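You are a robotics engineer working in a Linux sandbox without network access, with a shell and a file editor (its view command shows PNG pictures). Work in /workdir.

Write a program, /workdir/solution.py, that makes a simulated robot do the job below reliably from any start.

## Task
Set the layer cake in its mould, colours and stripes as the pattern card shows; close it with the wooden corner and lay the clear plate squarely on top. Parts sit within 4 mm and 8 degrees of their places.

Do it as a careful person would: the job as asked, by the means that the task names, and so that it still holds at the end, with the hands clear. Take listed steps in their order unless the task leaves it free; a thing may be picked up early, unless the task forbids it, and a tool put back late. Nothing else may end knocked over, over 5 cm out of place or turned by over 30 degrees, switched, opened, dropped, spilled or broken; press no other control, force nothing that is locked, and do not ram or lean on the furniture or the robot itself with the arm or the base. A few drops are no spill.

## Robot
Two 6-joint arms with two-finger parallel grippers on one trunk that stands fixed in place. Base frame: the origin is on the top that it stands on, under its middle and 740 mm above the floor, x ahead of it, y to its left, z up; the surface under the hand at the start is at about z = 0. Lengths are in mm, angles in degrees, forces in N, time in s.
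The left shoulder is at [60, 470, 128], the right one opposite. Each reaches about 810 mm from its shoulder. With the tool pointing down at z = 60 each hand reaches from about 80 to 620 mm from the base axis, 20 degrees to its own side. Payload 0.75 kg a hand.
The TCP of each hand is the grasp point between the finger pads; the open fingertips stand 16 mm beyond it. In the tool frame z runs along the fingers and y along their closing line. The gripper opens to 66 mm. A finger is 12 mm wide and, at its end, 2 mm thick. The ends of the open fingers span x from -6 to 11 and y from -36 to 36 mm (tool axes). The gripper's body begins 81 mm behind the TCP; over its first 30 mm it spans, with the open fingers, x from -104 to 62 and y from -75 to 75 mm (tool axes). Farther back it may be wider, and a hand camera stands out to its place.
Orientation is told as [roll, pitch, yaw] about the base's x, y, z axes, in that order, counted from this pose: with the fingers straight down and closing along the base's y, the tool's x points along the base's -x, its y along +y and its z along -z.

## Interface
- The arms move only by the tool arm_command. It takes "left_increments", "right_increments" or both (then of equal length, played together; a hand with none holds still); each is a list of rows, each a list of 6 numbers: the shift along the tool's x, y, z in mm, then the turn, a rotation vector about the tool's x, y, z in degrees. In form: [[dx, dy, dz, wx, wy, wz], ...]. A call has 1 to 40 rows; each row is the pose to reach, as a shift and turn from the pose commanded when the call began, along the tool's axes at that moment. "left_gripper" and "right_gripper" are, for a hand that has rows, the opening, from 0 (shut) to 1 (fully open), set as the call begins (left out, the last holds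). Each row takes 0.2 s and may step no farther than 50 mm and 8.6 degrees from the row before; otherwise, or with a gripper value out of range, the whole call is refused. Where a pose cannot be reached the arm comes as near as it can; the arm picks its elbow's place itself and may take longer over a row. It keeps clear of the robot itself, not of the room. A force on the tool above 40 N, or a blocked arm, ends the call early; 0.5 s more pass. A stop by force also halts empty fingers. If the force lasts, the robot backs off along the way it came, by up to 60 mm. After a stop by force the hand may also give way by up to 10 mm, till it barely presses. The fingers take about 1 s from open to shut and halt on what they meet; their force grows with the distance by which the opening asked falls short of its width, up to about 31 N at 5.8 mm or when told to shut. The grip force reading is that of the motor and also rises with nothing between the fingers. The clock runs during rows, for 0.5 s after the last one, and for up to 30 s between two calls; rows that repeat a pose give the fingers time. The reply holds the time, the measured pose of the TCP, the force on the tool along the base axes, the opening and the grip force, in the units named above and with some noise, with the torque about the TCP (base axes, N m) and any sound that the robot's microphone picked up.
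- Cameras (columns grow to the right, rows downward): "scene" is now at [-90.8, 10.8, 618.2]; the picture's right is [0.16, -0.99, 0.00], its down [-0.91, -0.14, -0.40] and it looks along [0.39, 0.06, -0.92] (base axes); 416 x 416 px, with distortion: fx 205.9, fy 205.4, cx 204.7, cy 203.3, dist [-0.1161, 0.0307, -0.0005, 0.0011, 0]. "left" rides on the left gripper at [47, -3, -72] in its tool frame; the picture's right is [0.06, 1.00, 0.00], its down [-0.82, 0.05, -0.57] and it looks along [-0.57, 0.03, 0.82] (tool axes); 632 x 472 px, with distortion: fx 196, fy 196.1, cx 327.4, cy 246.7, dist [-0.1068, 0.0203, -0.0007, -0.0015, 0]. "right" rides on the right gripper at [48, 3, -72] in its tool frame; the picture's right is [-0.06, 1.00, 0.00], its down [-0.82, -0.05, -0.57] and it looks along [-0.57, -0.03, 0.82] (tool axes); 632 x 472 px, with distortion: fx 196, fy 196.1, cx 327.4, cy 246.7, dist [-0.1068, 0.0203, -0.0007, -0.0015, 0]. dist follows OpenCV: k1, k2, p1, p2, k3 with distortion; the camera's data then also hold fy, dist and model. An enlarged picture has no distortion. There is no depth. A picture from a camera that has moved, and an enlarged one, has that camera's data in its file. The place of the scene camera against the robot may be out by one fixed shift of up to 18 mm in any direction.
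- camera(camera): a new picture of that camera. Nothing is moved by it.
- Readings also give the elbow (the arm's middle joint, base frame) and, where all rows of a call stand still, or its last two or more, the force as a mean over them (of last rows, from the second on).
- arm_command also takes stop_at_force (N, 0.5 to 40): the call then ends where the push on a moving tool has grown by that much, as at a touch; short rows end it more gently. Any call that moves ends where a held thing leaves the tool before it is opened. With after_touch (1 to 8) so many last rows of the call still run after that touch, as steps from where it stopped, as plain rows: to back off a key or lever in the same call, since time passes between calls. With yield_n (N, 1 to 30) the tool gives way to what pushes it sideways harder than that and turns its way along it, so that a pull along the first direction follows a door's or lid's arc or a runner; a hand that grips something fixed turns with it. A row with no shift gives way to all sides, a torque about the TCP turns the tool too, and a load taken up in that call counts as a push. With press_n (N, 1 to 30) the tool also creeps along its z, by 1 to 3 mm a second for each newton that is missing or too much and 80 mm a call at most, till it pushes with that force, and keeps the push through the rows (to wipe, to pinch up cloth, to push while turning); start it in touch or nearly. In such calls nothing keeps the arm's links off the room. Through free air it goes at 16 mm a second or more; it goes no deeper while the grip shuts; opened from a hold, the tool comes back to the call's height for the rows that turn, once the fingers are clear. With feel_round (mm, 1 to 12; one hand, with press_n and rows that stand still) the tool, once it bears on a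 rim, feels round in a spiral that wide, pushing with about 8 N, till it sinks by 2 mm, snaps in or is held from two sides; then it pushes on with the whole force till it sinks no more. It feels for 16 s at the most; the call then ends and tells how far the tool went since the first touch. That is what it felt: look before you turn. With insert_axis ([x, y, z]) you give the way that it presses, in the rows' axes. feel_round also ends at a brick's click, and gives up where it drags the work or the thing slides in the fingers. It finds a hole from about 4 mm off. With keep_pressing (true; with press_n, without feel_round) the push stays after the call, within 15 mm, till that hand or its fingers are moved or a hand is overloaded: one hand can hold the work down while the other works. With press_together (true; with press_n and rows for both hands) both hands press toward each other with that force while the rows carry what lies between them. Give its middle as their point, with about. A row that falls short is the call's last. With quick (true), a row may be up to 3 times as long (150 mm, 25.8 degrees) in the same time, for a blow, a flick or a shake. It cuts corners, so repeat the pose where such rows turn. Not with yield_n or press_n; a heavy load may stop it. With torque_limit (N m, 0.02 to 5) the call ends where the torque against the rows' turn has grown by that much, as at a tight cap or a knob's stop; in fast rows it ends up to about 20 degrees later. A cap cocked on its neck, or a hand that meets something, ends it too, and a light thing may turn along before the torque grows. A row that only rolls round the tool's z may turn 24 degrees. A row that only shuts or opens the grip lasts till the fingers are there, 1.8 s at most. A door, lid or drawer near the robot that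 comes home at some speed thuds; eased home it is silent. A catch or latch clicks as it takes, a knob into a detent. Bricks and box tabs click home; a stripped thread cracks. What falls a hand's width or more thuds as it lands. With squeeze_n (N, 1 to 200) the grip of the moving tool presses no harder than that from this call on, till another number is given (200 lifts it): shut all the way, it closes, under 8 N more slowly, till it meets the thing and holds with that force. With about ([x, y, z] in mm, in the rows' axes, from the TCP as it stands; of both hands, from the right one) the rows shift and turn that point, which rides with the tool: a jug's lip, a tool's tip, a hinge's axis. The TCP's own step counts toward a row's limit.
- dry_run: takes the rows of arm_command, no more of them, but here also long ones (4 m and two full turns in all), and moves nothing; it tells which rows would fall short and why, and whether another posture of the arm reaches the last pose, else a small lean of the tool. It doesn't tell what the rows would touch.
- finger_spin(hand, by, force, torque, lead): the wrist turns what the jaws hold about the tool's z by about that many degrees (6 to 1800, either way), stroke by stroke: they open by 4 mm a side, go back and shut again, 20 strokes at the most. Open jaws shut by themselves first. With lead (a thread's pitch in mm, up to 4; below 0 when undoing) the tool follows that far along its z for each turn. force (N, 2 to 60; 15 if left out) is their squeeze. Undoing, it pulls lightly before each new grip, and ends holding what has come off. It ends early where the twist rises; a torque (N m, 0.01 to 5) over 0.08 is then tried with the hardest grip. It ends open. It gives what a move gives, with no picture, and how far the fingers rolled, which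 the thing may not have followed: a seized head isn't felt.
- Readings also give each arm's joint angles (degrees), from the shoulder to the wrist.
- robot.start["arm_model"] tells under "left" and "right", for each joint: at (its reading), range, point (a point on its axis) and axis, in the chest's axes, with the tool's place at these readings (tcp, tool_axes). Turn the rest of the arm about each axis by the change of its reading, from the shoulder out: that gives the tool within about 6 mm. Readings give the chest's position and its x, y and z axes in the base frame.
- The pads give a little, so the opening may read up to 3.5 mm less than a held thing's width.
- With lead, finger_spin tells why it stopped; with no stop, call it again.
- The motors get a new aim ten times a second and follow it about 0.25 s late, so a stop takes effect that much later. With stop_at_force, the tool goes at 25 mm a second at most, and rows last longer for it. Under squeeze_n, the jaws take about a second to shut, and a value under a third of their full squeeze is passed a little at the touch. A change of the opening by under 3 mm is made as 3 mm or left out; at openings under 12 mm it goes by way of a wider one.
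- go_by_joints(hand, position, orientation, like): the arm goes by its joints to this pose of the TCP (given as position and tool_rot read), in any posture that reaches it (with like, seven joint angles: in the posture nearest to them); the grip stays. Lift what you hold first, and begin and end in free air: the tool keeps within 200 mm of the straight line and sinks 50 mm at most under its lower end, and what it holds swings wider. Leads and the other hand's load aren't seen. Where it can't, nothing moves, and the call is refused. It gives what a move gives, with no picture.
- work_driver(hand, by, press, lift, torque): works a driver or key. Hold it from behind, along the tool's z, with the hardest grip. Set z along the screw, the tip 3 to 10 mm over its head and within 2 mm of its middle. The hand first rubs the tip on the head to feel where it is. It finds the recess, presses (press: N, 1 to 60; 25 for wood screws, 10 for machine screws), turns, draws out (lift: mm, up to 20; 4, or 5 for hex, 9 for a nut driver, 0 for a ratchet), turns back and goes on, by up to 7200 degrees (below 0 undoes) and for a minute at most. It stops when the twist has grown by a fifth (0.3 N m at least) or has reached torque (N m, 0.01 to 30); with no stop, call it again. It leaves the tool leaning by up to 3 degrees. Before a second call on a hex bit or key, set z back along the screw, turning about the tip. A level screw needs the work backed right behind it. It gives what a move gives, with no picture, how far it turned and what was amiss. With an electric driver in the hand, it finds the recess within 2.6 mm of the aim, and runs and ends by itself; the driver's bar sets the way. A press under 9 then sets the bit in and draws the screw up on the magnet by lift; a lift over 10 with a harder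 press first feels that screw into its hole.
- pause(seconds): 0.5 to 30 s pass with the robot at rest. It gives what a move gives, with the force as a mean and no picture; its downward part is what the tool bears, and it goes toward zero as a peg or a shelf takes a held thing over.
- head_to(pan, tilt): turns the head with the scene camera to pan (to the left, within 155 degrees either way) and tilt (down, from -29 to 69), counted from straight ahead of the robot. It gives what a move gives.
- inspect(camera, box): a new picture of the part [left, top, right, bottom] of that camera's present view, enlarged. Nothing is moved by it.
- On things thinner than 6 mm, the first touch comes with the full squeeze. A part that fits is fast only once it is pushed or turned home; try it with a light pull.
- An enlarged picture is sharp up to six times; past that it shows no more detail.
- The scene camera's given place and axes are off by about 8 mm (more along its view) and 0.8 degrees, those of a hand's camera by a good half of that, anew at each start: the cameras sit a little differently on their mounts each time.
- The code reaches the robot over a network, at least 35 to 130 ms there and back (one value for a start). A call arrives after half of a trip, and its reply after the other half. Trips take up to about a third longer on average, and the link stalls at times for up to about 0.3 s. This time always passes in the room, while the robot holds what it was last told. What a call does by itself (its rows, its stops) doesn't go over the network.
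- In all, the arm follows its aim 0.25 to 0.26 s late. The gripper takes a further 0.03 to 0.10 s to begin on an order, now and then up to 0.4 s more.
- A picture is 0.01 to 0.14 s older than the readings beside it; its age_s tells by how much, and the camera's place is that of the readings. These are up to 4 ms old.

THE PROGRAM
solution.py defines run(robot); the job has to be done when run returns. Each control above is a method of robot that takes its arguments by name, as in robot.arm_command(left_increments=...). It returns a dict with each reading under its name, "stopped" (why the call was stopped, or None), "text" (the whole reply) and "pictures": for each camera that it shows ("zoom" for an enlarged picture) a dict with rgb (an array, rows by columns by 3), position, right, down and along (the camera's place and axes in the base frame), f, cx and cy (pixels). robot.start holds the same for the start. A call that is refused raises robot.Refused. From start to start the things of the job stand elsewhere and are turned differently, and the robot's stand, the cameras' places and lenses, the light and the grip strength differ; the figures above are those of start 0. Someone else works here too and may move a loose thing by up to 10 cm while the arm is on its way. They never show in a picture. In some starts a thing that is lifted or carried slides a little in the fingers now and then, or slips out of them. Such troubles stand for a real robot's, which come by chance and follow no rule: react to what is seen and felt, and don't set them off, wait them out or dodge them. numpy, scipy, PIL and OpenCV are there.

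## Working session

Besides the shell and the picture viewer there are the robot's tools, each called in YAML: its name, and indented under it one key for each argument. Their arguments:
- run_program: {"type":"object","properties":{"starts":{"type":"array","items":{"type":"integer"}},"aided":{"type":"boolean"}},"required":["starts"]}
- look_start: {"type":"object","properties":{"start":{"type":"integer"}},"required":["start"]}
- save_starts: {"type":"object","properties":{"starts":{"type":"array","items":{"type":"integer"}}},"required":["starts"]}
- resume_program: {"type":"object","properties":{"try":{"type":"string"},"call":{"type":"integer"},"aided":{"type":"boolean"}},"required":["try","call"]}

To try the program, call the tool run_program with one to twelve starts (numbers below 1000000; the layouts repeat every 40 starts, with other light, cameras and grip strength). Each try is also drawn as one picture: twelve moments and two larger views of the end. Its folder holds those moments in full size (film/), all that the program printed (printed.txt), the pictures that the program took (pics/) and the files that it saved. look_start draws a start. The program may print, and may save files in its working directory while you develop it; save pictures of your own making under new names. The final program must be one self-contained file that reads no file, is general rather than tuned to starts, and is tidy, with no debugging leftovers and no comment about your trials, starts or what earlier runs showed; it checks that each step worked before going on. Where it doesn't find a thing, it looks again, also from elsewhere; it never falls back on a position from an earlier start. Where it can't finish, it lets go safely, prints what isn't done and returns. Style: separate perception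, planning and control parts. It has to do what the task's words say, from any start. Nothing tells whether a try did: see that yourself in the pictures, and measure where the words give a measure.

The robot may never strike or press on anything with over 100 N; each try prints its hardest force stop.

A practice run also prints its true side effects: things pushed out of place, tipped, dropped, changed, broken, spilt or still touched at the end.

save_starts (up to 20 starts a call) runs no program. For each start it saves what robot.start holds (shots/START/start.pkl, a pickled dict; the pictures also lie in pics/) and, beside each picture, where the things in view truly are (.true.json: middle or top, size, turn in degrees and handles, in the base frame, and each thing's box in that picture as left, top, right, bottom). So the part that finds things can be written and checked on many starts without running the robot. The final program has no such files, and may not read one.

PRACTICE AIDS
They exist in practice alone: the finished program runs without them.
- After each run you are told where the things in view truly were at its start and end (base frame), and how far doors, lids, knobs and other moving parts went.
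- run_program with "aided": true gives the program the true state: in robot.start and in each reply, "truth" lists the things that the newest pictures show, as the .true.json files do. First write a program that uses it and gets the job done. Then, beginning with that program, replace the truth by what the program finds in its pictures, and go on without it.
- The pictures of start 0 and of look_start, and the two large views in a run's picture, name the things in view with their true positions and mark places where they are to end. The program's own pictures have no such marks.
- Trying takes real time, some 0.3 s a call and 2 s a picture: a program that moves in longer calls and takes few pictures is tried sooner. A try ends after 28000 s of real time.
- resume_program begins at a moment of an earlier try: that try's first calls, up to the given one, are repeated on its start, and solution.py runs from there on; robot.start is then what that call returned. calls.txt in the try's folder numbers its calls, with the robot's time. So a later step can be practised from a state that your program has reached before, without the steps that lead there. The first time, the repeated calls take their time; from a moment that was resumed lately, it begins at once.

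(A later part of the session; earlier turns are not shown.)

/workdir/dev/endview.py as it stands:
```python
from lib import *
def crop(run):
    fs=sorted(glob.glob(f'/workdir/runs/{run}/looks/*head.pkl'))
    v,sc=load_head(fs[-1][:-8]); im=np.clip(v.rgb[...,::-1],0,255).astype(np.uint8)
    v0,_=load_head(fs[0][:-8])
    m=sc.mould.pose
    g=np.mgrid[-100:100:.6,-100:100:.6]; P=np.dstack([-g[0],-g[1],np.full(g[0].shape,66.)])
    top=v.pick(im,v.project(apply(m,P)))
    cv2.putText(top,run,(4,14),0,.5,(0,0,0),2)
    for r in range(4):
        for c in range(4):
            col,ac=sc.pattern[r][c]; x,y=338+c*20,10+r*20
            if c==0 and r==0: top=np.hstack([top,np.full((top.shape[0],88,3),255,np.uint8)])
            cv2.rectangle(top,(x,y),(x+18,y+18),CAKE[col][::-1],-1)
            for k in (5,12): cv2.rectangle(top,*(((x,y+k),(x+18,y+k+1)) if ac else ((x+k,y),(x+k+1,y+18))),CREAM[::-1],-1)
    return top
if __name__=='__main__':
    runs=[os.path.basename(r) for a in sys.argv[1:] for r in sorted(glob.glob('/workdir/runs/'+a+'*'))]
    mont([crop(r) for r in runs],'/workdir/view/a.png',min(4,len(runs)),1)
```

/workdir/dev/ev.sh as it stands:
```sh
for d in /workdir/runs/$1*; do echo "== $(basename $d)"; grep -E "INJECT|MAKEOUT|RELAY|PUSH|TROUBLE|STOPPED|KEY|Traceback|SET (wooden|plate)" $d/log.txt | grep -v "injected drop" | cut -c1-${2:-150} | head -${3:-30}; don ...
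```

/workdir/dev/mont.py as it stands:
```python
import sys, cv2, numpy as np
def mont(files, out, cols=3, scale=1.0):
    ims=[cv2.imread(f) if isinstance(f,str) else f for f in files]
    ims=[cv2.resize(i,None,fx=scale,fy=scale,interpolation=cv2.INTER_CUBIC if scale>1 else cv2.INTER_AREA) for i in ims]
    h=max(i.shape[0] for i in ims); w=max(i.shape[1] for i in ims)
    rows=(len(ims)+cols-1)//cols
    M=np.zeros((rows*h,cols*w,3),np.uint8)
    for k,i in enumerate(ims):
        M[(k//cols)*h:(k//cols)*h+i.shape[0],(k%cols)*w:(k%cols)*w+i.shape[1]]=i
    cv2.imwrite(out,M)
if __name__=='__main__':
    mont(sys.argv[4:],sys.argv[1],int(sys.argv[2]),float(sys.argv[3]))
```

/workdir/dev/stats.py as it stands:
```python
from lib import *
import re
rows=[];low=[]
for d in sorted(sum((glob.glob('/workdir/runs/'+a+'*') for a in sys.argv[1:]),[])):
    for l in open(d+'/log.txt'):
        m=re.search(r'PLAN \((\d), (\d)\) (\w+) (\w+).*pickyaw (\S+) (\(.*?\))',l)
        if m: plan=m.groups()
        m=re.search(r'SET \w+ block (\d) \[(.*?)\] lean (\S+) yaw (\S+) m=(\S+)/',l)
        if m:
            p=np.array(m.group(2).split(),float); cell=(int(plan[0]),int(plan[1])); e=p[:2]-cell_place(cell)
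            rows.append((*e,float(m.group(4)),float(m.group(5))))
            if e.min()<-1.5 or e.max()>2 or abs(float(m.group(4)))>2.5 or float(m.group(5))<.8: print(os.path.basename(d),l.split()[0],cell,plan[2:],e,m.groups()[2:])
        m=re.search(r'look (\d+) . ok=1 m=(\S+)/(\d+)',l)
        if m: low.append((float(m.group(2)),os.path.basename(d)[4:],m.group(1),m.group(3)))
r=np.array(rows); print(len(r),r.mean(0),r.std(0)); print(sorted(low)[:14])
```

run_program:
  starts: [76,77,78,79,80,81,82,83,84,85,86,87]

```text
start 76: the program ran to its end; ended at 780 s after 581 calls; force stops 0; side effects: none; picture: runs/040_start76/film.png
truly, at the start (base frame, mm): cake mould middle [169.0, 54.0, 26.0], turned -92.0 degrees; striped cake block middle [205.0, 344.0, 27.0], turned 10.0 degrees; striped cake block middle [334.0, -330.0, 27.0], turned -85.0 degrees; striped cake block middle [281.0, 224.0, 27.0], turned -88.0 degrees; striped cake block middle [200.0, 407.0, 27.0], turned 14.0 degrees; striped cake block middle [276.0, 287.0, 27.0], turned -82.0 degrees; striped cake block middle [269.0, -203.0, 27.0], turned -94.0 degrees; striped cake block middle [215.0, 219.0, 27.0], turned 8.0 degrees; striped cake block middle [335.0, -204.0, 27.0], turned 9.0 degrees; striped cake block middle [335.0, -141.0, 27.0], turned -96.0 degrees; striped cake block middle [268.0, -329.0, 27.0], turned -96.0 degrees; striped cake block middle [269.0, -140.0, 27.0], turned -4.0 degrees; striped cake block middle [335.0, -267.0, 27.0], turned -91.0 degrees; striped cake block middle [271.0, 349.0, 27.0], turned -78.0 degrees; striped cake block middle [210.0, 281.0, 27.0], turned -77.0 degrees; striped cake block middle [266.0, 412.0, 27.0],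 turned -81.0 degrees
truly, at the end (base frame, mm): cake mould middle [169.0, 54.0, 26.0], turned -92.0 degrees; striped cake block middle [209.0, 12.0, 46.0], turned 179.0 degrees; striped cake block middle [211.0, 67.0, 46.0], turned -2.0 degrees; striped cake block middle [128.0, 70.0, 46.0], turned -91.0 degrees; striped cake block middle [129.0, 97.0, 46.0], turned -1.0 degrees; striped cake block middle [184.0, 95.0, 46.0], turned -2.0 degrees; striped cake block middle [183.0, 68.0, 46.0], turned -93.0 degrees; striped cake block middle [155.0, 69.0, 46.0], turned -2.0 degrees; striped cake block middle [127.0, 43.0, 46.0], turned -1.0 degrees; striped cake block middle [182.0, 13.0, 46.0], turned -91.0 degrees; striped cake block middle [156.0, 42.0, 46.0], turned -92.0 degrees; striped cake block middle [183.0, 40.0, 46.0], turned -2.0 degrees; striped cake block middle [154.0, 13.0, 46.0], turned -2.0 degrees; striped cake block middle [213.0, 94.0, 46.0], turned -92.0 degrees; striped cake block middle [210.0, 40.0, 46.0], turned 88.0 degrees; striped cake block middle [157.0, 97.0, 46.0], turned -92.0 degrees
The cake is set, closed and covered.

start 77: the program ran to its end; ended at 839 s after 603 calls; force stops 0; side effects: none; picture: runs/040_start77/film.png
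truly, at the start (base frame, mm): cake mould middle [242.0, 47.0, 26.0], turned -101.0 degrees; striped cake block middle [208.0, 364.0, 27.0], turned 7.0 degrees; striped cake block middle [319.0, -322.0, 27.0], turned -97.0 degrees; striped cake block middle [276.0, 240.0, 27.0], turned -91.0 degrees; striped cake block middle [207.0, 427.0, 27.0], turned 11.0 degrees; striped cake block middle [275.0, 303.0, 27.0], turned -86.0 degrees; striped cake block middle [282.0, -184.0, 27.0], turned -106.0 degrees; striped cake block middle [210.0, 238.0, 27.0], turned 5.0 degrees; striped cake block middle [346.0, -199.0, 27.0], turned -3.0 degrees; striped cake block middle [360.0, -137.0, 27.0], turned -109.0 degrees; striped cake block middle [255.0, -307.0, 27.0], turned -108.0 degrees; striped cake block middle [295.0, -123.0, 27.0], turned -16.0 degrees; striped cake block middle [333.0, -260.0, 27.0], turned -103.0 degrees; striped cake block middle [274.0, 366.0, 27.0], turned -81.0 degrees; striped cake block middle [209.0, 301.0, 27.0], turned -80.0 degrees; striped cake block middle [273.0, 429.0, 27.0], turned -84.0 degrees
truly, at the end (base frame, mm): cake mould middle [242.0, 47.0, 26.0], turned -101.0 degrees; striped cake block middle [291.0, 80.0, 46.0], turned 78.0 degrees; striped cake block middle [248.0, 5.0, 46.0], turned -101.0 degrees; striped cake block middle [220.0, 10.0, 46.0], turned -11.0 degrees; striped cake block middle [209.0, 97.0, 46.0], turned -11.0 degrees; striped cake block middle [263.0, 86.0, 46.0], turned -11.0 degrees; striped cake block middle [257.0, 58.0, 46.0], turned -101.0 degrees; striped cake block middle [252.0, 31.0, 46.0], turned -11.0 degrees; striped cake block middle [199.0, 42.0, 46.0], turned -11.0 degrees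; striped cake block middle [285.0, 53.0, 46.0], turned -11.0 degrees; striped cake block middle [225.0, 37.0, 46.0], turned -101.0 degrees; striped cake block middle [231.0, 64.0, 46.0], turned -11.0 degrees; striped cake block middle [204.0, 70.0, 46.0], turned -101.0 degrees; striped cake block middle [275.0, 0.0, 46.0], turned -11.0 degrees; striped cake block middle [280.0, 26.0, 46.0], turned 79.0 degrees; striped cake block middle [236.0, 91.0, 46.0], turned -101.0 degrees
The cake is set, closed and covered.

start 78: the program ran to its end; ended at 838 s after 604 calls; force stops 0; side effects: none; picture: runs/040_start78/film.png
truly, at the start (base frame, mm): cake mould middle [251.0, 54.0, 26.0], turned -92.0 degrees; striped cake block middle [216.0, 345.0, 27.0], turned -3.0 degrees; striped cake block middle [352.0, -323.0, 27.0], turned -64.0 degrees; striped cake block middle [262.0, 210.0, 27.0], turned -101.0 degrees; striped cake block middle [226.0, 407.0, 27.0], turned 0.0 degrees; striped cake block middle [271.0, 272.0, 27.0], turned -96.0 degrees; striped cake block middle [246.0, -227.0, 27.0], turned -73.0 degrees; striped cake block middle [196.0, 220.0, 27.0], turned -5.0 degrees; striped cake block middle [308.0, -205.0, 27.0], turned 29.0 degrees; striped cake block middle [286.0, -145.0, 27.0], turned -76.0 degrees; striped cake block middle [290.0, -346.0, 27.0], turned -76.0 degrees; striped cake block middle [224.0, -168.0, 27.0], turned 17.0 degrees; striped cake block middle [330.0, -264.0, 27.0], turned -70.0 degrees; striped cake block middle [281.0, 334.0, 27.0], turned -91.0 degrees; striped cake block middle [206.0, 282.0, 27.0], turned -91.0 degrees; striped cake block middle [291.0, 397.0, 27.0], turned -94.0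 degrees
truly, at the end (base frame, mm): cake mould middle [251.0, 54.0, 26.0], turned -92.0 degrees; striped cake block middle [212.0, 96.0, 46.0], turned -2.0 degrees; striped cake block middle [210.0, 41.0, 46.0], turned -2.0 degrees; striped cake block middle [292.0, 39.0, 46.0], turned -92.0 degrees; striped cake block middle [294.0, 93.0, 46.0], turned 88.0 degrees; striped cake block middle [266.0, 94.0, 46.0], turned 178.0 degrees; striped cake block middle [237.0, 41.0, 46.0], turned -92.0 degrees; striped cake block middle [264.0, 40.0, 46.0], turned -2.0 degrees; striped cake block middle [264.0, 13.0, 46.0], turned 88.0 degrees; striped cake block middle [293.0, 66.0, 46.0], turned 178.0 degrees; striped cake block middle [266.0, 67.0, 46.0], turned -92.0 degrees; striped cake block middle [238.0, 68.0, 46.0], turned -2.0 degrees; striped cake block middle [236.0, 14.0, 46.0], turned -2.0 degrees; striped cake block middle [292.0, 12.0, 46.0], turned -2.0 degrees; striped cake block middle [211.0, 69.0, 46.0], turned -92.0 degrees; striped cake block middle [239.0, 95.0, 46.0], turned -92.0 degrees
The cake is set, closed and covered.

start 79: the program ran to its end; ended at 850 s after 638 calls; force stops 0; side effects: none; picture: runs/040_start79/film.png
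truly, at the start (base frame, mm): cake mould middle [233.0, 8.0, 26.0], turned -94.0 degrees; striped cake block middle [228.0, 321.0, 27.0], turned 20.0 degrees; striped cake block middle [276.0, -361.0, 27.0], turned -82.0 degrees; striped cake block middle [322.0, 214.0, 27.0], turned -78.0 degrees; striped cake block middle [213.0, 382.0, 27.0], turned 23.0 degrees; striped cake block middle [307.0, 275.0, 27.0], turned -73.0 degrees; striped cake block middle [205.0, -238.0, 27.0], turned -91.0 degrees; striped cake block middle [258.0, 198.0, 27.0], turned 17.0 degrees; striped cake block middle [270.0, -236.0, 27.0], turned 12.0 degrees; striped cake block middle [268.0, -173.0, 27.0], turned -94.0 degrees; striped cake block middle [210.0, -364.0, 27.0], turned -94.0 degrees; striped cake block middle [202.0, -175.0, 27.0], turned -1.0 degrees; striped cake block middle [273.0, -298.0, 27.0], turned -88.0 degrees; striped cake block middle [292.0, 336.0, 27.0], turned -69.0 degrees; striped cake block middle [243.0, 259.0, 27.0], turned -68.0 degrees; striped cake block middle [277.0, 397.0, 27.0], turned -72.0 degrees
truly, at the end (base frame, mm): cake mould middle [233.0, 8.0, 26.0], turned -94.0 degrees; striped cake block middle [195.0, 52.0, 46.0], turned -4.0 degrees; striped cake block middle [245.0, -33.0, 46.0], turned -93.0 degrees; striped cake block middle [193.0, 26.0, 46.0], turned -94.0 degrees; striped cake block middle [189.0, -28.0, 46.0], turned -94.0 degrees; striped cake block middle [249.0, 48.0, 46.0], turned -4.0 degrees; striped cake block middle [248.0, 20.0, 46.0], turned -93.0 degrees; striped cake block middle [220.0, 22.0, 46.0], turned -3.0 degrees; striped cake block middle [191.0, -1.0, 46.0], turned -4.0 degrees; striped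 cake block middle [276.0, 19.0, 46.0], turned -3.0 degrees; striped cake block middle [218.0, -5.0, 46.0], turned -93.0 degrees; striped cake block middle [246.0, -7.0, 46.0], turned -3.0 degrees; striped cake block middle [217.0, -32.0, 46.0], turned -3.0 degrees; striped cake block middle [277.0, 47.0, 46.0], turned -94.0 degrees; striped cake block middle [274.0, -8.0, 46.0], turned 87.0 degrees; striped cake block middle [222.0, 50.0, 46.0], turned -94.0 degrees
Looking again, as the purple block isn't where it was.
The cake is set, closed and covered.

start 80: the program ran to its end; ended at 936 s after 668 calls; force stops 0; side effects: none; picture: runs/040_start80/film.png
truly, at the start (base frame, mm): cake mould middle [161.0, 59.0, 26.0], turned -93.0 degrees; striped cake block middle [213.0, 359.0, 27.0], turned -5.0 degrees; striped cake block middle [348.0, -287.0, 27.0], turned -92.0 degrees; striped cake block middle [255.0, 223.0, 27.0], turned -103.0 degrees; striped cake block middle [225.0, 421.0, 27.0], turned -1.0 degrees; striped cake block middle [267.0, 285.0, 27.0], turned -97.0 degrees; striped cake block middle [298.0, -154.0, 27.0], turned -101.0 degrees; striped cake block middle [190.0, 235.0, 27.0], turned -7.0 degrees; striped cake block middle [364.0, -162.0, 27.0], turned 2.0 degrees; striped cake block middle [371.0, -99.0, 27.0], turned -103.0 degrees; striped cake block middle [283.0, -279.0, 27.0], turned -103.0 degrees; striped cake block middle [306.0, -91.0, 27.0], turned -10.0 degrees; striped cake block middle [356.0, -224.0, 27.0], turned -98.0 degrees; striped cake block middle [278.0, 347.0, 27.0], turned -93.0 degrees; striped cake block middle [202.0, 297.0, 27.0], turned -92.0 degrees; striped cake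 block middle [290.0, 409.0, 27.0], turned -96.0 degrees
truly, at the end (base frame, mm): cake mould middle [161.0, 59.0, 26.0], turned -93.0 degrees; striped cake block middle [122.0, 103.0, 46.0], turned -3.0 degrees; striped cake block middle [174.0, 18.0, 46.0], turned -93.0 degrees; striped cake block middle [202.0, 44.0, 46.0], turned -93.0 degrees; striped cake block middle [205.0, 98.0, 46.0], turned 86.0 degrees; striped cake block middle [177.0, 99.0, 46.0], turned 177.0 degrees; striped cake block middle [176.0, 72.0, 46.0], turned -93.0 degrees; striped cake block middle [175.0, 45.0, 46.0], turned -3.0 degrees; striped cake block middle [119.0, 49.0, 46.0], turned -3.0 degrees; striped cake block middle [204.0, 71.0, 46.0], turned -3.0 degrees; striped cake block middle [146.0, 47.0, 46.0], turned -93.0 degrees; striped cake block middle [148.0, 74.0, 46.0], turned -4.0 degrees; striped cake block middle [121.0, 76.0, 46.0], turned -93.0 degrees; striped cake block middle [201.0, 17.0, 46.0], turned -3.0 degrees; striped cake block middle [145.0, 19.0, 46.0], turned 178.0 degrees; striped cake block middle [150.0, 101.0, 46.0], turned -94.0 degrees
Looking again, as the red block isn't where it was.
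The cake is set, closed and covered.

start 81: the program ran to its end; ended at 908 s after 666 calls; force stops 0; side effects: none; picture: runs/040_start81/film.png
truly, at the start (base frame, mm): cake mould middle [255.0, -71.0, 26.0], turned -98.0 degrees; striped cake block middle [261.0, 266.0, 27.0], turned -6.0 degrees; striped cake block middle [287.0, -439.0, 27.0], turned -106.0 degrees; striped cake block middle [299.0, 129.0, 27.0], turned -104.0 degrees; striped cake block middle [274.0, 328.0, 27.0], turned -3.0 degrees; striped cake block middle [312.0, 191.0, 27.0], turned -99.0 degrees; striped cake block middle [272.0, -298.0, 27.0], turned -115.0 degrees; striped cake block middle [234.0, 143.0, 27.0], turned -8.0 degrees; striped cake block middle [333.0, -322.0, 27.0], turned -12.0 degrees; striped cake block middle [356.0, -263.0, 27.0], turned -118.0 degrees; striped cake block middle [226.0, -415.0, 27.0], turned -118.0 degrees; striped cake block middle [295.0, -239.0, 27.0], turned -25.0 degrees; striped cake block middle [310.0, -380.0, 27.0], turned -112.0 degrees; striped cake block middle [325.0, 252.0, 27.0], turned -94.0 degrees; striped cake block middle [247.0, 204.0, 27.0], turned -94.0 degrees; striped cake block middle [338.0, 314.0, 27.0], turned -97.0 degrees
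truly, at the end (base frame, mm): cake mould middle [255.0, -71.0, 26.0], turned -98.0 degrees; striped cake block middle [221.0, -23.0, 46.0], turned -8.0 degrees; striped cake block middle [298.0, -63.0, 46.0], turned -8.0 degrees; striped cake block middle [274.0, -32.0, 46.0], turned 172.0 degrees; striped cake block middle [303.0, -35.0, 46.0], turned -98.0 degrees; striped cake block middle [217.0, -51.0, 46.0], turned -98.0 degrees; striped cake block middle [271.0, -59.0, 46.0], turned -98.0 degrees; striped cake block middle [244.0, -55.0, 46.0], turned -8.0 degrees; striped cake block middle [263.0, -113.0, 46.0], turned 82.0 degrees; striped cake block middle [213.0, -77.0, 46.0], turned 172.0 degrees; striped cake block middle [240.0, -82.0, 46.0], turned -98.0 degrees; striped cake block middle [267.0, -86.0, 46.0], turned -8.0 degrees; striped cake block middle [294.0, -90.0, 46.0], turned -98.0 degrees; striped cake block middle [209.0, -105.0, 46.0], turned -98.0 degrees; striped cake block middle [236.0, -109.0, 46.0], turned -8.0 degrees; striped cake block middle [248.0, -28.0, 46.0], turned -98.0 degrees
The cake is set, closed and covered.

start 82: the program ran to its end; ended at 887 s after 656 calls; force stops 0; side effects: none; picture: runs/040_start82/film.png
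truly, at the start (base frame, mm): cake mould middle [207.0, 11.0, 26.0], turned -89.0 degrees; striped cake block middle [212.0, 295.0, 27.0], turned 20.0 degrees; striped cake block middle [310.0, -372.0, 27.0], turned -97.0 degrees; striped cake block middle [306.0, 189.0, 27.0], turned -78.0 degrees; striped cake block middle [197.0, 357.0, 27.0], turned 23.0 degrees; striped cake block middle [291.0, 250.0, 27.0], turned -73.0 degrees; striped cake block middle [272.0, -235.0, 27.0], turned -106.0 degrees; striped cake block middle [242.0, 173.0, 27.0], turned 18.0 degrees; striped cake block middle [336.0, -249.0, 27.0], turned -3.0 degrees; striped cake block middle [349.0, -187.0, 27.0], turned -108.0 degrees; striped cake block middle [246.0, -358.0, 27.0], turned -108.0 degrees; striped cake block middle [285.0, -174.0, 27.0], turned -15.0 degrees; striped cake block middle [323.0, -310.0, 27.0], turned -103.0 degrees; striped cake block middle [276.0, 311.0, 27.0], turned -68.0 degrees; striped cake block middle [227.0, 234.0, 27.0], turned -68.0 degrees; striped cake block middle [261.0, 372.0, 27.0], turned -71.0 degrees
truly, at the end (base frame, mm): cake mould middle [207.0, 11.0, 26.0], turned -89.0 degrees; striped cake block middle [165.0, 52.0, 46.0], turned 1.0 degrees; striped cake block middle [249.0, 26.0, 46.0], turned 2.0 degrees; striped cake block middle [196.0, -29.0, 46.0], turned -178.0 degrees; striped cake block middle [250.0, -28.0, 46.0], turned -178.0 degrees; striped cake block middle [220.0, 54.0, 46.0], turned 1.0 degrees; striped cake block middle [220.0, 26.0, 46.0], turned -88.0 degrees; striped cake block middle [193.0, 25.0, 46.0], turned 1.0 degrees; striped cake block middle [167.0, -2.0, 46.0], turned 2.0 degrees; striped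 cake block middle [223.0, -29.0, 46.0], turned -88.0 degrees; striped cake block middle [194.0, -2.0, 46.0], turned -88.0 degrees; striped cake block middle [221.0, -2.0, 46.0], turned 2.0 degrees; striped cake block middle [166.0, 25.0, 46.0], turned -88.0 degrees; striped cake block middle [247.0, 54.0, 46.0], turned -89.0 degrees; striped cake block middle [249.0, -1.0, 46.0], turned 92.0 degrees; striped cake block middle [192.0, 53.0, 46.0], turned -89.0 degrees
The cake is set, closed and covered.

start 83: the program ran to its end; ended at 799 s after 605 calls; force stops 0; side effects: none; picture: runs/040_start83/film.png
truly, at the start (base frame, mm): cake mould middle [180.0, 41.0, 26.0], turned -100.0 degrees; striped cake block middle [219.0, 367.0, 27.0], turned 19.0 degrees; striped cake block middle [319.0, -324.0, 27.0], turned -83.0 degrees; striped cake block middle [313.0, 260.0, 27.0], turned -79.0 degrees; striped cake block middle [205.0, 428.0, 27.0], turned 23.0 degrees; striped cake block middle [298.0, 321.0, 27.0], turned -73.0 degrees; striped cake block middle [248.0, -201.0, 27.0], turned -92.0 degrees; striped cake block middle [248.0, 244.0, 27.0], turned 17.0 degrees; striped cake block middle [314.0, -198.0, 27.0], turned 11.0 degrees; striped cake block middle [312.0, -135.0, 27.0], turned -94.0 degrees; striped cake block middle [253.0, -327.0, 27.0], turned -94.0 degrees; striped cake block middle [246.0, -138.0, 27.0], turned -1.0 degrees; striped cake block middle [317.0, -261.0, 27.0], turned -89.0 degrees; striped cake block middle [284.0, 382.0, 27.0], turned -69.0 degrees; striped cake block middle [234.0, 306.0, 27.0], turned -68.0 degrees; striped cake block middle [269.0, 443.0, 27.0], turned -72.0 degrees
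truly, at the end (base frame, mm): cake mould middle [180.0, 41.0, 26.0], turned -100.0 degrees; striped cake block middle [214.0, -5.0, 46.0], turned 170.0 degrees; striped cake block middle [187.0, -1.0, 46.0], turned -100.0 degrees; striped cake block middle [142.0, 62.0, 46.0], turned -100.0 degrees; striped cake block middle [146.0, 88.0, 46.0], turned -10.0 degrees; striped cake block middle [200.0, 80.0, 46.0], turned -9.0 degrees; striped cake block middle [196.0, 53.0, 46.0], turned -100.0 degrees; striped cake block middle [169.0, 57.0, 46.0], turned -10.0 degrees; striped cake block middle [137.0, 35.0, 46.0], turned -10.0 degrees; striped cake block middle [224.0, 48.0, 46.0], turned -10.0 degrees; striped cake block middle [164.0, 30.0, 46.0], turned -100.0 degrees; striped cake block middle [191.0, 26.0, 46.0], turned -10.0 degrees; striped cake block middle [160.0, 4.0, 46.0], turned -10.0 degrees; striped cake block middle [227.0, 75.0, 46.0], turned -100.0 degrees; striped cake block middle [218.0, 21.0, 46.0], turned 80.0 degrees; striped cake block middle [173.0, 84.0, 46.0], turned -99.0 degrees
The cake is set, closed and covered.

start 84: the program ran to its end; ended at 871 s after 655 calls; force stops 0; side effects: none; picture: runs/040_start84/film.png
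truly, at the start (base frame, mm): cake mould middle [253.0, 59.0, 26.0], turned -76.0 degrees; striped cake block middle [273.0, 355.0, 27.0], turned 9.0 degrees; striped cake block middle [360.0, -340.0, 27.0], turned -84.0 degrees; striped cake block middle [346.0, 233.0, 27.0], turned -89.0 degrees; striped cake block middle [269.0, 418.0, 27.0], turned 13.0 degrees; striped cake block middle [342.0, 296.0, 27.0], turned -83.0 degrees; striped cake block middle [292.0, -215.0, 27.0], turned -93.0 degrees; striped cake block middle [280.0, 229.0, 27.0], turned 7.0 degrees; striped cake block middle [358.0, -214.0, 27.0], turned 10.0 degrees; striped cake block middle [357.0, -151.0, 27.0], turned -95.0 degrees; striped cake block middle [294.0, -341.0, 27.0], turned -95.0 degrees; striped cake block middle [291.0, -152.0, 27.0], turned -2.0 degrees; striped cake block middle [359.0, -277.0, 27.0], turned -90.0 degrees; striped cake block middle [338.0, 359.0, 27.0], turned -79.0 degrees; striped cake block middle [276.0, 292.0, 27.0], turned -78.0 degrees; striped cake block middle [335.0, 422.0, 27.0], turned -82.0 degrees
truly, at the end (base frame, mm): cake mould middle [253.0, 59.0, 26.0], turned -76.0 degrees; striped cake block middle [283.0, 110.0, 46.0], turned 104.0 degrees; striped cake block middle [276.0, 23.0, 46.0], turned -76.0 degrees; striped cake block middle [210.0, 63.0, 46.0], turned -77.0 degrees; striped cake block middle [204.0, 90.0, 46.0], turned 14.0 degrees; striped cake block middle [257.0, 103.0, 46.0], turned 14.0 degrees; striped cake block middle [270.0, 49.0, 46.0], turned -167.0 degrees; striped cake block middle [263.0, 76.0, 46.0], turned -76.0 degrees; striped cake block middle [216.0, 36.0, 46.0], turned 14.0 degrees; striped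 cake block middle [289.0, 83.0, 46.0], turned 14.0 degrees; striped cake block middle [243.0, 43.0, 46.0], turned -76.0 degrees; striped cake block middle [237.0, 69.0, 46.0], turned 14.0 degrees; striped cake block middle [250.0, 16.0, 46.0], turned 14.0 degrees; striped cake block middle [304.0, 29.0, 46.0], turned 14.0 degrees; striped cake block middle [297.0, 56.0, 46.0], turned 104.0 degrees; striped cake block middle [230.0, 96.0, 46.0], turned -76.0 degrees
Looking again, as the purple block isn't where it was.
The cake is set, closed and covered.

start 85: the program ran to its end; ended at 903 s after 628 calls; force stops 0; side effects: none; picture: runs/040_start85/film.png
truly, at the start (base frame, mm): cake mould middle [175.0, 44.0, 26.0], turned -79.0 degrees; striped cake block middle [207.0, 379.0, 27.0], turned 9.0 degrees; striped cake block middle [307.0, -318.0, 27.0], turned -72.0 degrees; striped cake block middle [278.0, 256.0, 27.0], turned -89.0 degrees; striped cake block middle [204.0, 442.0, 27.0], turned 12.0 degrees; striped cake block middle [276.0, 319.0, 27.0], turned -84.0 degrees; striped cake block middle [214.0, -210.0, 27.0], turned -81.0 degrees; striped cake block middle [213.0, 253.0, 27.0], turned 6.0 degrees; striped cake block middle [278.0, -195.0, 27.0], turned 22.0 degrees; striped cake block middle [264.0, -134.0, 27.0], turned -83.0 degrees; striped cake block middle [242.0, -333.0, 27.0], turned -83.0 degrees; striped cake block middle [200.0, -148.0, 27.0], turned 10.0 degrees; striped cake block middle [292.0, -256.0, 27.0], turned -78.0 degrees; striped cake block middle [273.0, 382.0, 27.0], turned -80.0 degrees; striped cake block middle [210.0, 316.0, 27.0], turned -79.0 degrees; striped cake block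 middle [270.0, 445.0, 27.0], turned -83.0 degrees
truly, at the end (base frame, mm): cake mould middle [175.0, 44.0, 26.0], turned -79.0 degrees; striped cake block middle [127.0, 77.0, 46.0], turned 11.0 degrees; striped cake block middle [197.0, 7.0, 46.0], turned -79.0 degrees; striped cake block middle [170.0, 2.0, 46.0], turned -169.0 degrees; striped cake block middle [142.0, -4.0, 46.0], turned -79.0 degrees; striped cake block middle [132.0, 51.0, 46.0], turned -79.0 degrees; striped cake block middle [164.0, 29.0, 46.0], turned -79.0 degrees; striped cake block middle [191.0, 34.0, 46.0], turned 11.0 degrees; striped cake block middle [137.0, 24.0, 46.0], turned 11.0 degrees; striped cake block middle [213.0, 66.0, 46.0], turned -168.0 degrees; striped cake block middle [186.0, 62.0, 46.0], turned -79.0 degrees; striped cake block middle [158.0, 56.0, 46.0], turned 11.0 degrees; striped cake block middle [218.0, 39.0, 46.0], turned -79.0 degrees; striped cake block middle [208.0, 94.0, 46.0], turned -79.0 degrees; striped cake block middle [180.0, 88.0, 46.0], turned 11.0 degrees; striped cake block middle [153.0, 82.0, 46.0], turned -79.0 degrees
The cake is set, closed and covered.

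start 86: the program ran to its end; ended at 860 s after 607 calls; force stops 0; side effects: none; picture: runs/040_start86/film.png
truly, at the start (base frame, mm): cake mould middle [166.0, 56.0, 26.0], turned -84.0 degrees; striped cake block middle [238.0, 344.0, 27.0], turned 21.0 degrees; striped cake block middle [364.0, -343.0, 27.0], turned -86.0 degrees; striped cake block middle [335.0, 240.0, 27.0], turned -77.0 degrees; striped cake block middle [221.0, 404.0, 27.0], turned 25.0 degrees; striped cake block middle [318.0, 300.0, 27.0], turned -71.0 degrees; striped cake block middle [300.0, -216.0, 27.0], turned -94.0 degrees; striped cake block middle [271.0, 222.0, 27.0], turned 19.0 degrees; striped cake block middle [366.0, -217.0, 27.0], turned 8.0 degrees; striped cake block middle [367.0, -154.0, 27.0], turned -97.0 degrees; striped cake block middle [298.0, -342.0, 27.0], turned -97.0 degrees; striped cake block middle [301.0, -153.0, 27.0], turned -4.0 degrees; striped cake block middle [365.0, -280.0, 27.0], turned -91.0 degrees; striped cake block middle [301.0, 361.0, 27.0], turned -67.0 degrees; striped cake block middle [254.0, 283.0, 27.0], turned -66.0 degrees; striped cake block middle [285.0, 422.0, 27.0], turned -70.0 degrees
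truly, at the end (base frame, mm): cake mould middle [166.0, 56.0, 26.0], turned -84.0 degrees; striped cake block middle [121.0, 93.0, 46.0], turned 6.0 degrees; striped cake block middle [183.0, 18.0, 46.0], turned -83.0 degrees; striped cake block middle [124.0, 66.0, 46.0], turned -84.0 degrees; striped cake block middle [211.0, 20.0, 46.0], turned -174.0 degrees; striped cake block middle [175.0, 99.0, 46.0], turned 6.0 degrees; striped cake block middle [177.0, 72.0, 46.0], turned -84.0 degrees; striped cake block middle [150.0, 69.0, 46.0], turned 6.0 degrees; striped cake block middle [205.0, 76.0, 46.0], turned 6.0 degrees; striped cake block middle [127.0, 38.0, 46.0], turned -174.0 degrees; striped cake block middle [154.0, 42.0, 46.0], turned -84.0 degrees; striped cake block middle [181.0, 45.0, 46.0], turned 7.0 degrees; striped cake block middle [156.0, 15.0, 46.0], turned 7.0 degrees; striped cake block middle [203.0, 103.0, 46.0], turned -84.0 degrees; striped cake block middle [209.0, 48.0, 46.0], turned 96.0 degrees; striped cake block middle [148.0, 96.0, 46.0], turned -84.0 degrees
The cake is set, closed and covered.

start 87: the program ran to its end; ended at 886 s after 663 calls; force stops 0; side effects: none; picture: runs/040_start87/film.png
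truly, at the start (base frame, mm): cake mould middle [183.0, 63.0, 26.0], turned -85.0 degrees; striped cake block middle [249.0, 362.0, 27.0], turned -5.0 degrees; striped cake block middle [274.0, -286.0, 27.0], turned -91.0 degrees; striped cake block middle [289.0, 226.0, 27.0], turned -103.0 degrees; striped cake block middle [261.0, 424.0, 27.0], turned -2.0 degrees; striped cake block middle [301.0, 288.0, 27.0], turned -98.0 degrees; striped cake block middle [223.0, -154.0, 27.0], turned -100.0 degrees; striped cake block middle [224.0, 239.0, 27.0], turned -7.0 degrees; striped cake block middle [288.0, -161.0, 27.0], turned 3.0 degrees; striped cake block middle [295.0, -98.0, 27.0], turned -102.0 degrees; striped cake block middle [209.0, -279.0, 27.0], turned -102.0 degrees; striped cake block middle [230.0, -91.0, 27.0], turned -10.0 degrees; striped cake block middle [281.0, -223.0, 27.0], turned -97.0 degrees; striped cake block middle [314.0, 349.0, 27.0], turned -94.0 degrees; striped cake block middle [237.0, 300.0, 27.0], turned -93.0 degrees; striped cake block middle [326.0, 411.0, 27.0], turned -96.0 degrees
truly, at the end (base frame, mm): cake mould middle [183.0, 63.0, 26.0], turned -85.0 degrees; striped cake block middle [138.0, 101.0, 46.0], turned 5.0 degrees; striped cake block middle [223.0, 81.0, 46.0], turned -175.0 degrees; striped cake block middle [226.0, 54.0, 46.0], turned -85.0 degrees; striped cake block middle [221.0, 108.0, 46.0], turned 95.0 degrees; striped cake block middle [194.0, 105.0, 46.0], turned -175.0 degrees; striped cake block middle [196.0, 77.0, 46.0], turned -85.0 degrees; striped cake block middle [199.0, 50.0, 46.0], turned 5.0 degrees; striped cake block middle [143.0, 47.0, 46.0], turned 6.0 degrees; striped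 cake block middle [201.0, 22.0, 46.0], turned -85.0 degrees; striped cake block middle [171.0, 48.0, 46.0], turned -86.0 degrees; striped cake block middle [169.0, 75.0, 46.0], turned 4.0 degrees; striped cake block middle [141.0, 74.0, 46.0], turned -85.0 degrees; striped cake block middle [228.0, 25.0, 46.0], turned 5.0 degrees; striped cake block middle [173.0, 21.0, 46.0], turned -176.0 degrees; striped cake block middle [166.0, 102.0, 46.0], turned -85.0 degrees
The cake is set, closed and covered.
```

```bash
cd /workdir; sh dev/ev.sh 040 | cut -c1-170; cd dev; python endview.py 040; python stats.py 040 | tail -30
```

```text
== 040_start76
 718.8   SET wooden corner 1 [-55.27 -55.55  25.91] lean 0.9 yaw 0.2 m=0.96/136
 770.6   SET plate 1 [ 0.35 -0.53 66.  ] lean 0.0 yaw 0.0 m=0.96/24
== 040_start77
 624.9 PUSH (3, 1) 1 ('left', -100, 14)
 781.0   SET wooden corner 1 [-56.21 -55.09  26.03] lean 0.3 yaw -0.3 m=1.00/136
 831.2   SET plate 1 [ 0.09 -0.64 66.  ] lean 0.0 yaw -0.5 m=0.93/30
== 040_start78
 779.4   SET wooden corner 1 [-56.2  -56.74  26.43] lean 1.2 yaw 0.0 m=1.00/147
 830.5   SET plate 1 [ 0.3  -0.11 66.  ] lean 0.0 yaw 0.0 m=0.97/31
== 040_start79
 566.1 TROUBLE the purple block isn't where it was
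 797.7   SET wooden corner 1 [-56.35 -55.8   25.22] lean 0.4 yaw -0.3 m=0.97/142
 841.8   SET plate 1 [ 0.59  0.75 66.  ] lean 0.0 yaw 0.0 m=0.94/31
== 040_start80
 333.8 TROUBLE the red block isn't where it was
 632.8 PUSH (2, 3) 0 None
 791.6 PUSH (3, 3) 1 ('left', -94, 14)
 880.4   SET wooden corner 1 [-56.47 -55.92  25.84] lean 0.6 yaw -0.2 m=0.99/118
 927.1   SET plate 1 [-0.49  0.47 66.  ] lean 0.0 yaw 0.0 m=0.88/24
== 040_start81
 698.0 PUSH (3, 2) 1 ('right', -98, 14)
 847.4   SET wooden corner 1 [-56.62 -56.34  26.04] lean 0.7 yaw -0.1 m=1.00/139
 898.4   SET plate 1 [-0.65 -0.83 66.  ] lean 0.0 yaw -1.0 m=1.00/39
== 040_start82
 570.8 PUSH (2, 3) 0 ('left', 1, 23)
 782.7 PUSH (3, 3) 0 None
 831.5   SET wooden corner 1 [-56.84 -56.35  25.83] lean 0.5 yaw 0.1 m=0.99/113
 877.8   SET plate 1 [-0.36 -0.05 66.  ] lean 0.0 yaw 0.0 m=1.00/25
== 040_start83
 708.7 PUSH (3, 3) 0 None
 744.5   SET wooden corner 1 [-56.28 -55.74  25.91] lean 0.4 yaw -0.1 m=1.00/131
 790.3   SET plate 1 [ 0.1   0.11 66.  ] lean 0.0 yaw 0.0 m=0.98/25
== 040_start84
 127.4 PUSH (0, 1) 1 ('left', -76, 14)
 210.8 TROUBLE the purple block isn't where it was
 817.1   SET wooden corner 1 [-56.58 -56.47  26.66] lean 1.9 yaw -0.2 m=1.00/139
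 861.5   SET plate 1 [ 0.84 -0.4  66.  ] lean 0.0 yaw 0.5 m=0.97/32
== 040_start85
 302.2 PUSH (1, 1) 1 ('left', -79, 14)
 845.9   SET wooden corner 1 [-57.61 -57.    27.34] lean 2.8 yaw -0.2 m=0.93/151
 893.8   SET plate 1 [ 0.25 -0.6  66.  ] lean 0.0 yaw 0.0 m=0.97/31
== 040_start86
 803.4   SET wooden corner 1 [-55.83 -55.78  26.15] lean 0.6 yaw 0.0 m=1.00/114
 850.5   SET plate 1 [-0.5   0.53 66.  ] lean 0.0 yaw 0.0 m=1.00/33
== 040_start87
 829.9   SET wooden corner 1 [-56.92 -56.42  27.1 ] lean 2.0 yaw -0.1 m=1.00/145
 876.4   SET plate 1 [ 0.52 -0.37 66.  ] lean 0.0 yaw -1.0 m=1.00/33
040_start77 624.9 (3, 1) ('right', 'orange', '-13', '(0, 12.0, 0)') [ 0.02 -4.62] ('0.2', '-0.3', '1.00')
040_start78 733.1 (3, 3) ('right', 'purple', '-61', '(0, 12.0, 0)') [ 0.17 -1.97] ('0.3', '0.2', '1.00')
040_start80 632.8 (2, 3) ('left', 'orange', '-4', '(270, 12.0, 0)') [-1.79  1.31] ('0.8', '-0.5', '1.00')
040_start80 791.6 (3, 3) ('right', 'purple', '90', '(0, 12.0, 0)') [-1.49 -1.52] ('0.3', '-0.3', '0.97')
040_start81 305.6 (1, 2) ('right', 'red', '-25', '(0, 12.0, 0)') [ 0.02 -1.85] ('0.2', '-0.2', '0.97')
040_start81 698.0 (3, 2) ('right', 'green', '62', '(0, 12.0, 0)') [-0.24 -5.03] ('0.2', '-0.1', '0.99')
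040_start82 160.1 (0, 2) ('left', 'orange', '-69', '(90, 0.0, 0)') [-0.04 -1.95] ('0.4', '0.4', '1.00')
040_start82 570.8 (2, 3) ('left', 'orange', '11', '(270, 12.0, 0)') [-3.07  0.53] ('0.2', '0.1', '0.99')
040_start82 603.0 (2, 3) ('left', 'orange', '11', '(270, 12.0, 0)') [2.57 0.35] ('0.5', '-0.2', '0.92')
040_start82 782.7 (3, 3) ('right', 'purple', '-5', '(90, 12.0, 0)') [-1.96 -0.38] ('0.1', '-0.5', '0.99')
040_start83 708.7 (3, 3) ('right', 'purple', '10', '(90, 12.0, 0)') [-2.82 -0.12] ('0.1', '-0.3', '0.95')
040_start84 127.4 (0, 1) ('right', 'green', '-6', '(90, 0.0, -20)') [-0.67 -1.73] ('0.5', '0.4', '0.98')
040_start85 302.2 (1, 1) ('right', 'red', '7', '(0, 12.0, 0)') [ 0.16 -1.81] ('0.4', '0.5', '0.99')
198 [ 0.12  0.01 -0.05  0.99] [0.62 0.82 0.32 0.02]
[(0.58, 'start81', '11', '312'), (0.64, 'start81', '9', '325'), (0.65, 'start81', '10', '327'), (0.72, 'start84', '36', '530'), (0.77, 'start81', '12', '436'), (0.77, 'start81', '123', '461'), (0.77, 'start81', '124', '415'), (0.79, 'start81', '125', '419'), (0.79, 'start81', '8', '309'), (0.84, 'start81', '122', '433'), (0.85, 'start76', '44', '234'), (0.85, 'start81', '7', '183'), (0.85, 'start85', '20', '387'), (0.85, 'start85', '21', '358')]
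```

View /workdir/view/a.png

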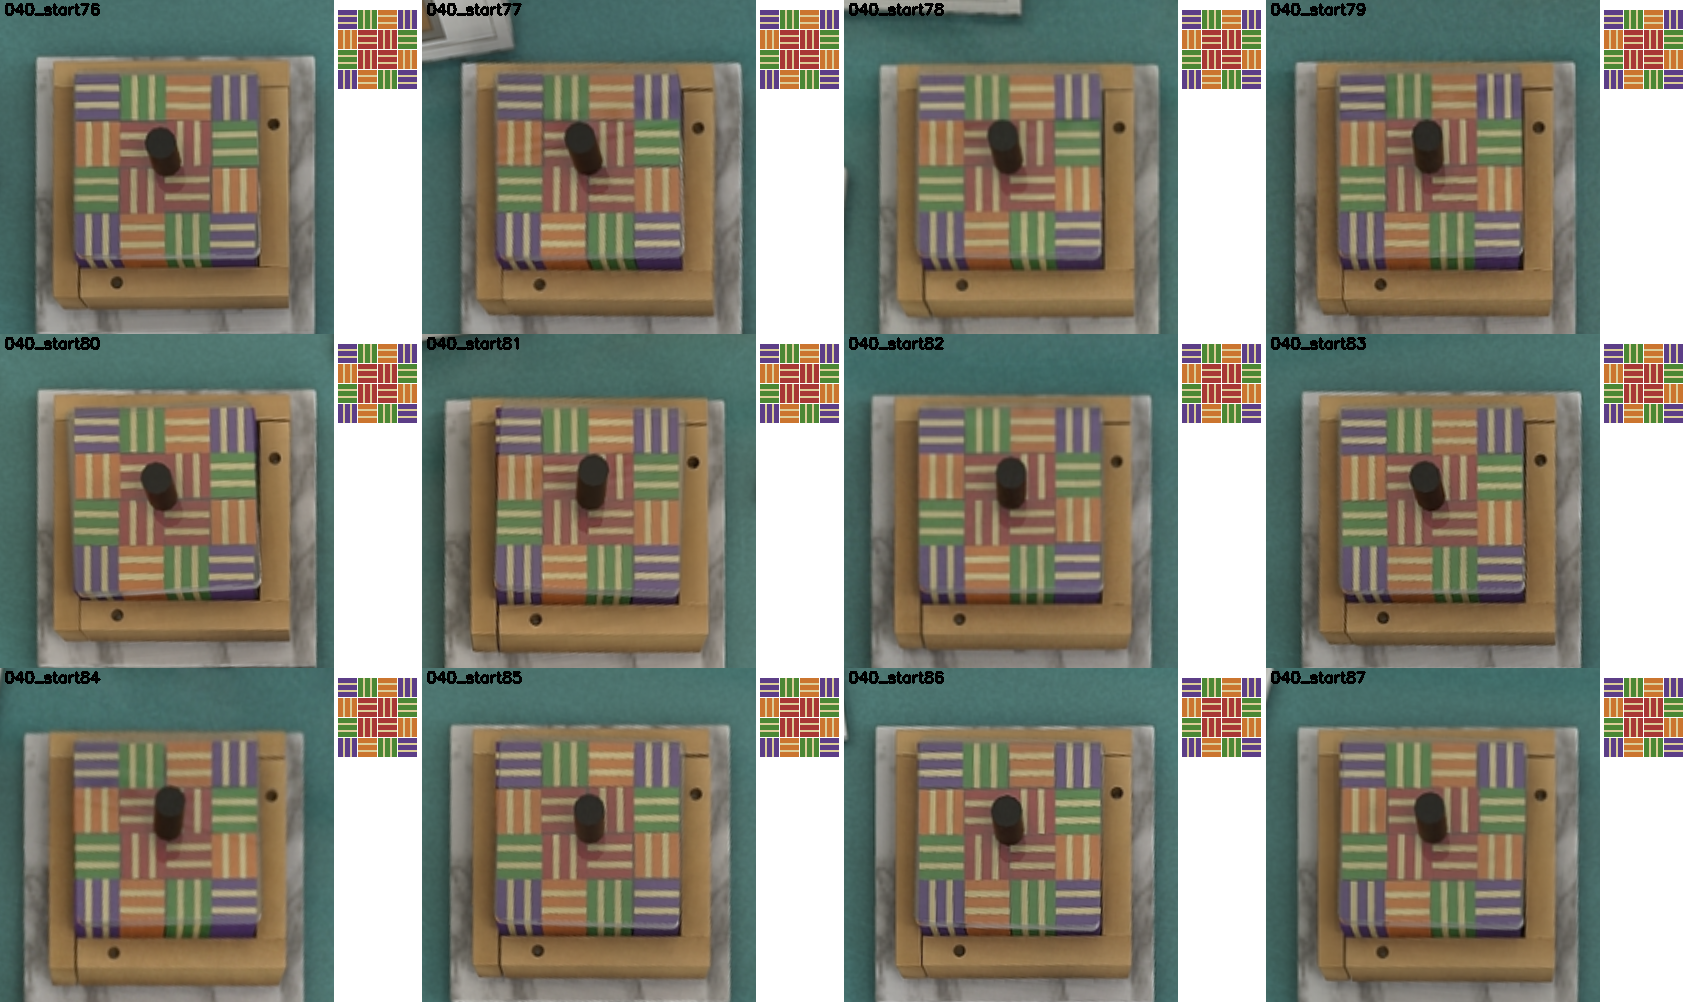

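```bash
cd /workdir; cat src/*.py > solution.py; wc -l solution.py; grep -n -i -E "debug|pickle|open\(|RESUME|truth|TODO|print\(" solution.py; python -c "import solution; print('ok')"; rm -rf __pycache__; cat dev/lib.py; ls runs/040_start76/pics | tail -14; cat runs/040_start76/pics/$(ls runs/040_start76/pics | grep json | tail -1); tail -9 runs/040_start76/calls.txt | cut -c1-200; ls runs/040_start76/film; head -c 600 runs/040_start76/moves.txt
```

```text
2315 solution.py
2293:                print(f"Looking again, as {trouble}.")
2307:                print(f"The {arm.side} hand stays where it is, as {trouble}.")
2315:    print(f"Not done: {'; '.join(undone)}." if undone else "The cake is set, closed and covered.")
ok
import glob, json, pickle, sys, os
for _f in sorted(glob.glob('/workdir/src/*.py')):
    exec(compile(open(_f).read(),_f,'exec'))
np.set_printoptions(suppress=True,linewidth=200,precision=2)
sys.path.insert(0,'/workdir/dev')
from mont import mont
def loadpic(f):
    f=f.replace('.png',''); d=json.load(open(f+'.json')); d['rgb']=cv2.imread(f+'.png')[...,::-1].copy(); return d
def overlay(view,bodies,others=(),k=1):
    im=np.clip(view.rgb[...,::-1],0,255).astype(np.uint8); im=cv2.resize(im,None,fx=k,fy=k,interpolation=cv2.INTER_CUBIC) if k!=1 else im.copy()
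    m=Marks(view,bodies,others)
    if len(m.owner)==0: return im
    f,n,c=m.measure(view,2.5); p=m.locate(view)[1]; e=abs(((f-p)*n).sum(1))
    for u,a,b in zip(p,e,c):
        cv2.circle(im,tuple(int(round(v)) for v in (u+.5)*k-.5),1,(255,0,255) if b<=.1 else (0,255,0) if a<.6 else (0,255,255) if a<1.2 else (0,0,255),-1)
    return im
def plot(panels,out,cols,w=310,h=260):
    ims=[]
    for title,series in panels:
        im=np.full((h,w,3),255,np.uint8); series=[np.asarray(s,float) for s in series]
        ys=np.concatenate([s if s.ndim==1 else s[:,1] for s in series]); lo,hi=ys.min(),ys.max()+1e-9
        xs=np.concatenate([np.arange(len(s)) if s.ndim==1 else s[:,0] for s in series]); xl,xh=xs.min(),xs.max()+1e-9
        for s,c in zip(series,[(200,80,0),(0,0,220),(0,150,0),(0,140,220),(150,0,150),(0,0,0)]*3):
            x,y=(np.arange(len(s)),s) if s.ndim==1 else s.T
            p=np.c_[10+(x-xl)/(xh-xl)*(w-20),h-15-(y-lo)/(hi-lo)*(h-40)].astype(np.int32)
            if s.ndim==1: cv2.polylines(im,[p],False,c,1,cv2.LINE_AA)
            for u in p: cv2.circle(im,tuple(u.tolist()),2,c,-1)
        cv2.putText(im,f'{title} y[{lo:.2f},{hi:.2f}] x[{xl:.1f},{xh:.1f}]',(4,14),0,.42,(0,0,0),1,cv2.LINE_AA); cv2.rectangle(im,(0,0),(w-1,h-1),(150,150,150))
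        ims.append(im)
    mont(ims,out,cols,1)
def undist(p,k=1):
    K=np.array([[p['f'],0,p['cx']],[0,p['fy'],p['cy']],[0,0,1]]); K2=K.copy(); K2[1,1]=p['f']; K2[:2]*=k
    h,w=p['rgb'].shape[:2]; m=cv2.initUndistortRectifyMap(K,np.array(p['dist']),None,K2,(w*k,h*k),cv2.CV_32FC1)
    return dict(p,rgb=cv2.remap(p['rgb'],*m,cv2.INTER_CUBIC),f=K2[0,0],cx=K2[0,2],cy=K2[1,2])
def mkbody(st,gap=27):
    colour,ns,ne,pose=st[:4]
    if colour: return block_body(pose.copy(),colour)
    if ns==4 and ne==8: return fingers_body(pose.copy(),gap+.5)
    if ne in (72,84): return plate_body(pose.copy())
    if ne in (18,58): return corner_body(pose.copy())
    return mould_body(pose.copy())
def load_look(path,after=True):
    d=pickle.load(open(path,'rb')); P=d['pose']
    v=View(dict(rgb=d['rgb'],f=d['f'],cx=d['centre'][0],cy=d['centre'][1],position=P[:3,3],right=P[:3,0],down=P[:3,1],along=P[:3,2]))
    R=[mkbody(s,d['gap']) for s in d['riders']]
    for r in R: v.carry(r)
    if after: v.pose=d['after'][0].copy(); v.carried()
    B=[mkbody(s) for s in (d['after'][1] if after else d['bodies'])]
    return v,B,R,d

def _blank(name): return object.__new__(globals()[name])
class _Loader(pickle.Unpickler):
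    def persistent_load(self, p): return None if p in ('robot','paint') else globals()[p[6:]]
def repaint(scene):
    for b in [*scene.loose,*scene.cake.values(),*[h for h in scene.held if h.colour]]:
        n=block_body(b.pose,b.colour); b.solids,b.edges=n.solids,n.edges
    return scene
def load_head(path):
    d=pickle.load(open(path+'head.pkl','rb')); P=d['pose']
    v=View(dict(rgb=d['rgb'],f=d['f'],cx=d['centre'][0],cy=d['centre'][1],position=P[:3,3],right=P[:3,0],down=P[:3,1],along=P[:3,2])); v.read=d['read']
    return v,repaint(_Loader(open(path+'scene.pkl','rb')).load())

def load_w(path):
    d=pickle.load(open('/workdir/runs/'+path+'w.pkl','rb')); d['after']=None
    P=d['pose']; v=View(dict(rgb=d['rgb'],f=d['f'],cx=d['centre'][0],cy=d['centre'][1],position=P[:3,3],right=P[:3,0],down=P[:3,1],along=P[:3,2]))
    R=[mkbody(s,d['gap']) for s in d['riders']]
    B=[mkbody(s) for s in d['bodies']]
    if len(R)>1: B=[b for b in B if len(b.edges)!=len(R[1].edges) or b.colour]
    v.carry(R[0])
    return v,B,R,d
def shown(v,bodies):
    px=np.mgrid[:v.size[1]:2,:v.size[0]:2][::-1].reshape(2,-1).T
    c=render(v,bodies,px)[1].reshape(len(range(0,v.size[1],2)),-1,3)
    return cv2.resize(c[...,::-1].astype(np.uint8),tuple(v.size))
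Body.gloss=0.0
623_zoom.json
623_zoom.png
625_zoom.json
625_zoom.png
626_zoom.json
626_zoom.png
627_zoom.json
627_zoom.png
628_zoom.json
628_zoom.png
629_zoom.json
629_zoom.png
630_zoom.json
630_zoom.png
{"position": [-82.2, -0.1, 624.2], "right": [-0.0014, -1.0, 0.0], "down": [-0.8826, 0.0013, -0.47], "along": [0.47, -0.0007, -0.8826], "f": 618.3, "cx": -122.4, "cy": 80.4, "age_s": 0.029}573 770.6 s arm_command
574 770.7 s inspect
575 779.7 s arm_command
576 779.8 s inspect
577 779.9 s inspect
578 780.0 s inspect
579 780.1 s inspect
580 780.2 s inspect
581 780.2 s inspect
00_0s.png
01_32s.png
02_69s.png
03_94s.png
04_128s.png
05_190s.png
06_247s.png
07_339s.png
08_419s.png
09_524s.png
10_728s.png
11_780s.png
left 6.9 0.095 -36.3 126.272 -0.196 90.275 0.145 -1.0 -1.0 1.0 -1.0 1.0 -1.0 0.133 0.041 0.054 -0.199 0.106 0.232 0.0 0.0 0.0 0.0 0.0 0.0 0.0 0.0 0.0 0.0 0.0 0.0 169.6
right 13.4 0.306 -36.378 126.218 -0.099 90.316 0.264 -1.0 -1.0 1.0 -1.0 1.0 -1.0 0.286 -0.051 0.01 -0.099 0.142 0.286 0.0 0.0 0.0 0.0 0.0 0.0 0.0 0.0 0.0 0.0 0.0 0.0 169.501
left 26.9 25.301 -19.421 129.147 0.334 70.339 38.841 1.0 1.0 0.613 -1.0 -1.0 0.811 -0.056 -0.153 0.044 -0.033 -0.082 0.045 0.016 0.005 0.0 -0.024 0.0 0.028 0.0 0.0 0.007 0.0 0.013 0.0 238.626
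left 30.1 30.773 -13.92 134.252 -1.194 58.785 45.439 1.0 1.0 1.0 -
```

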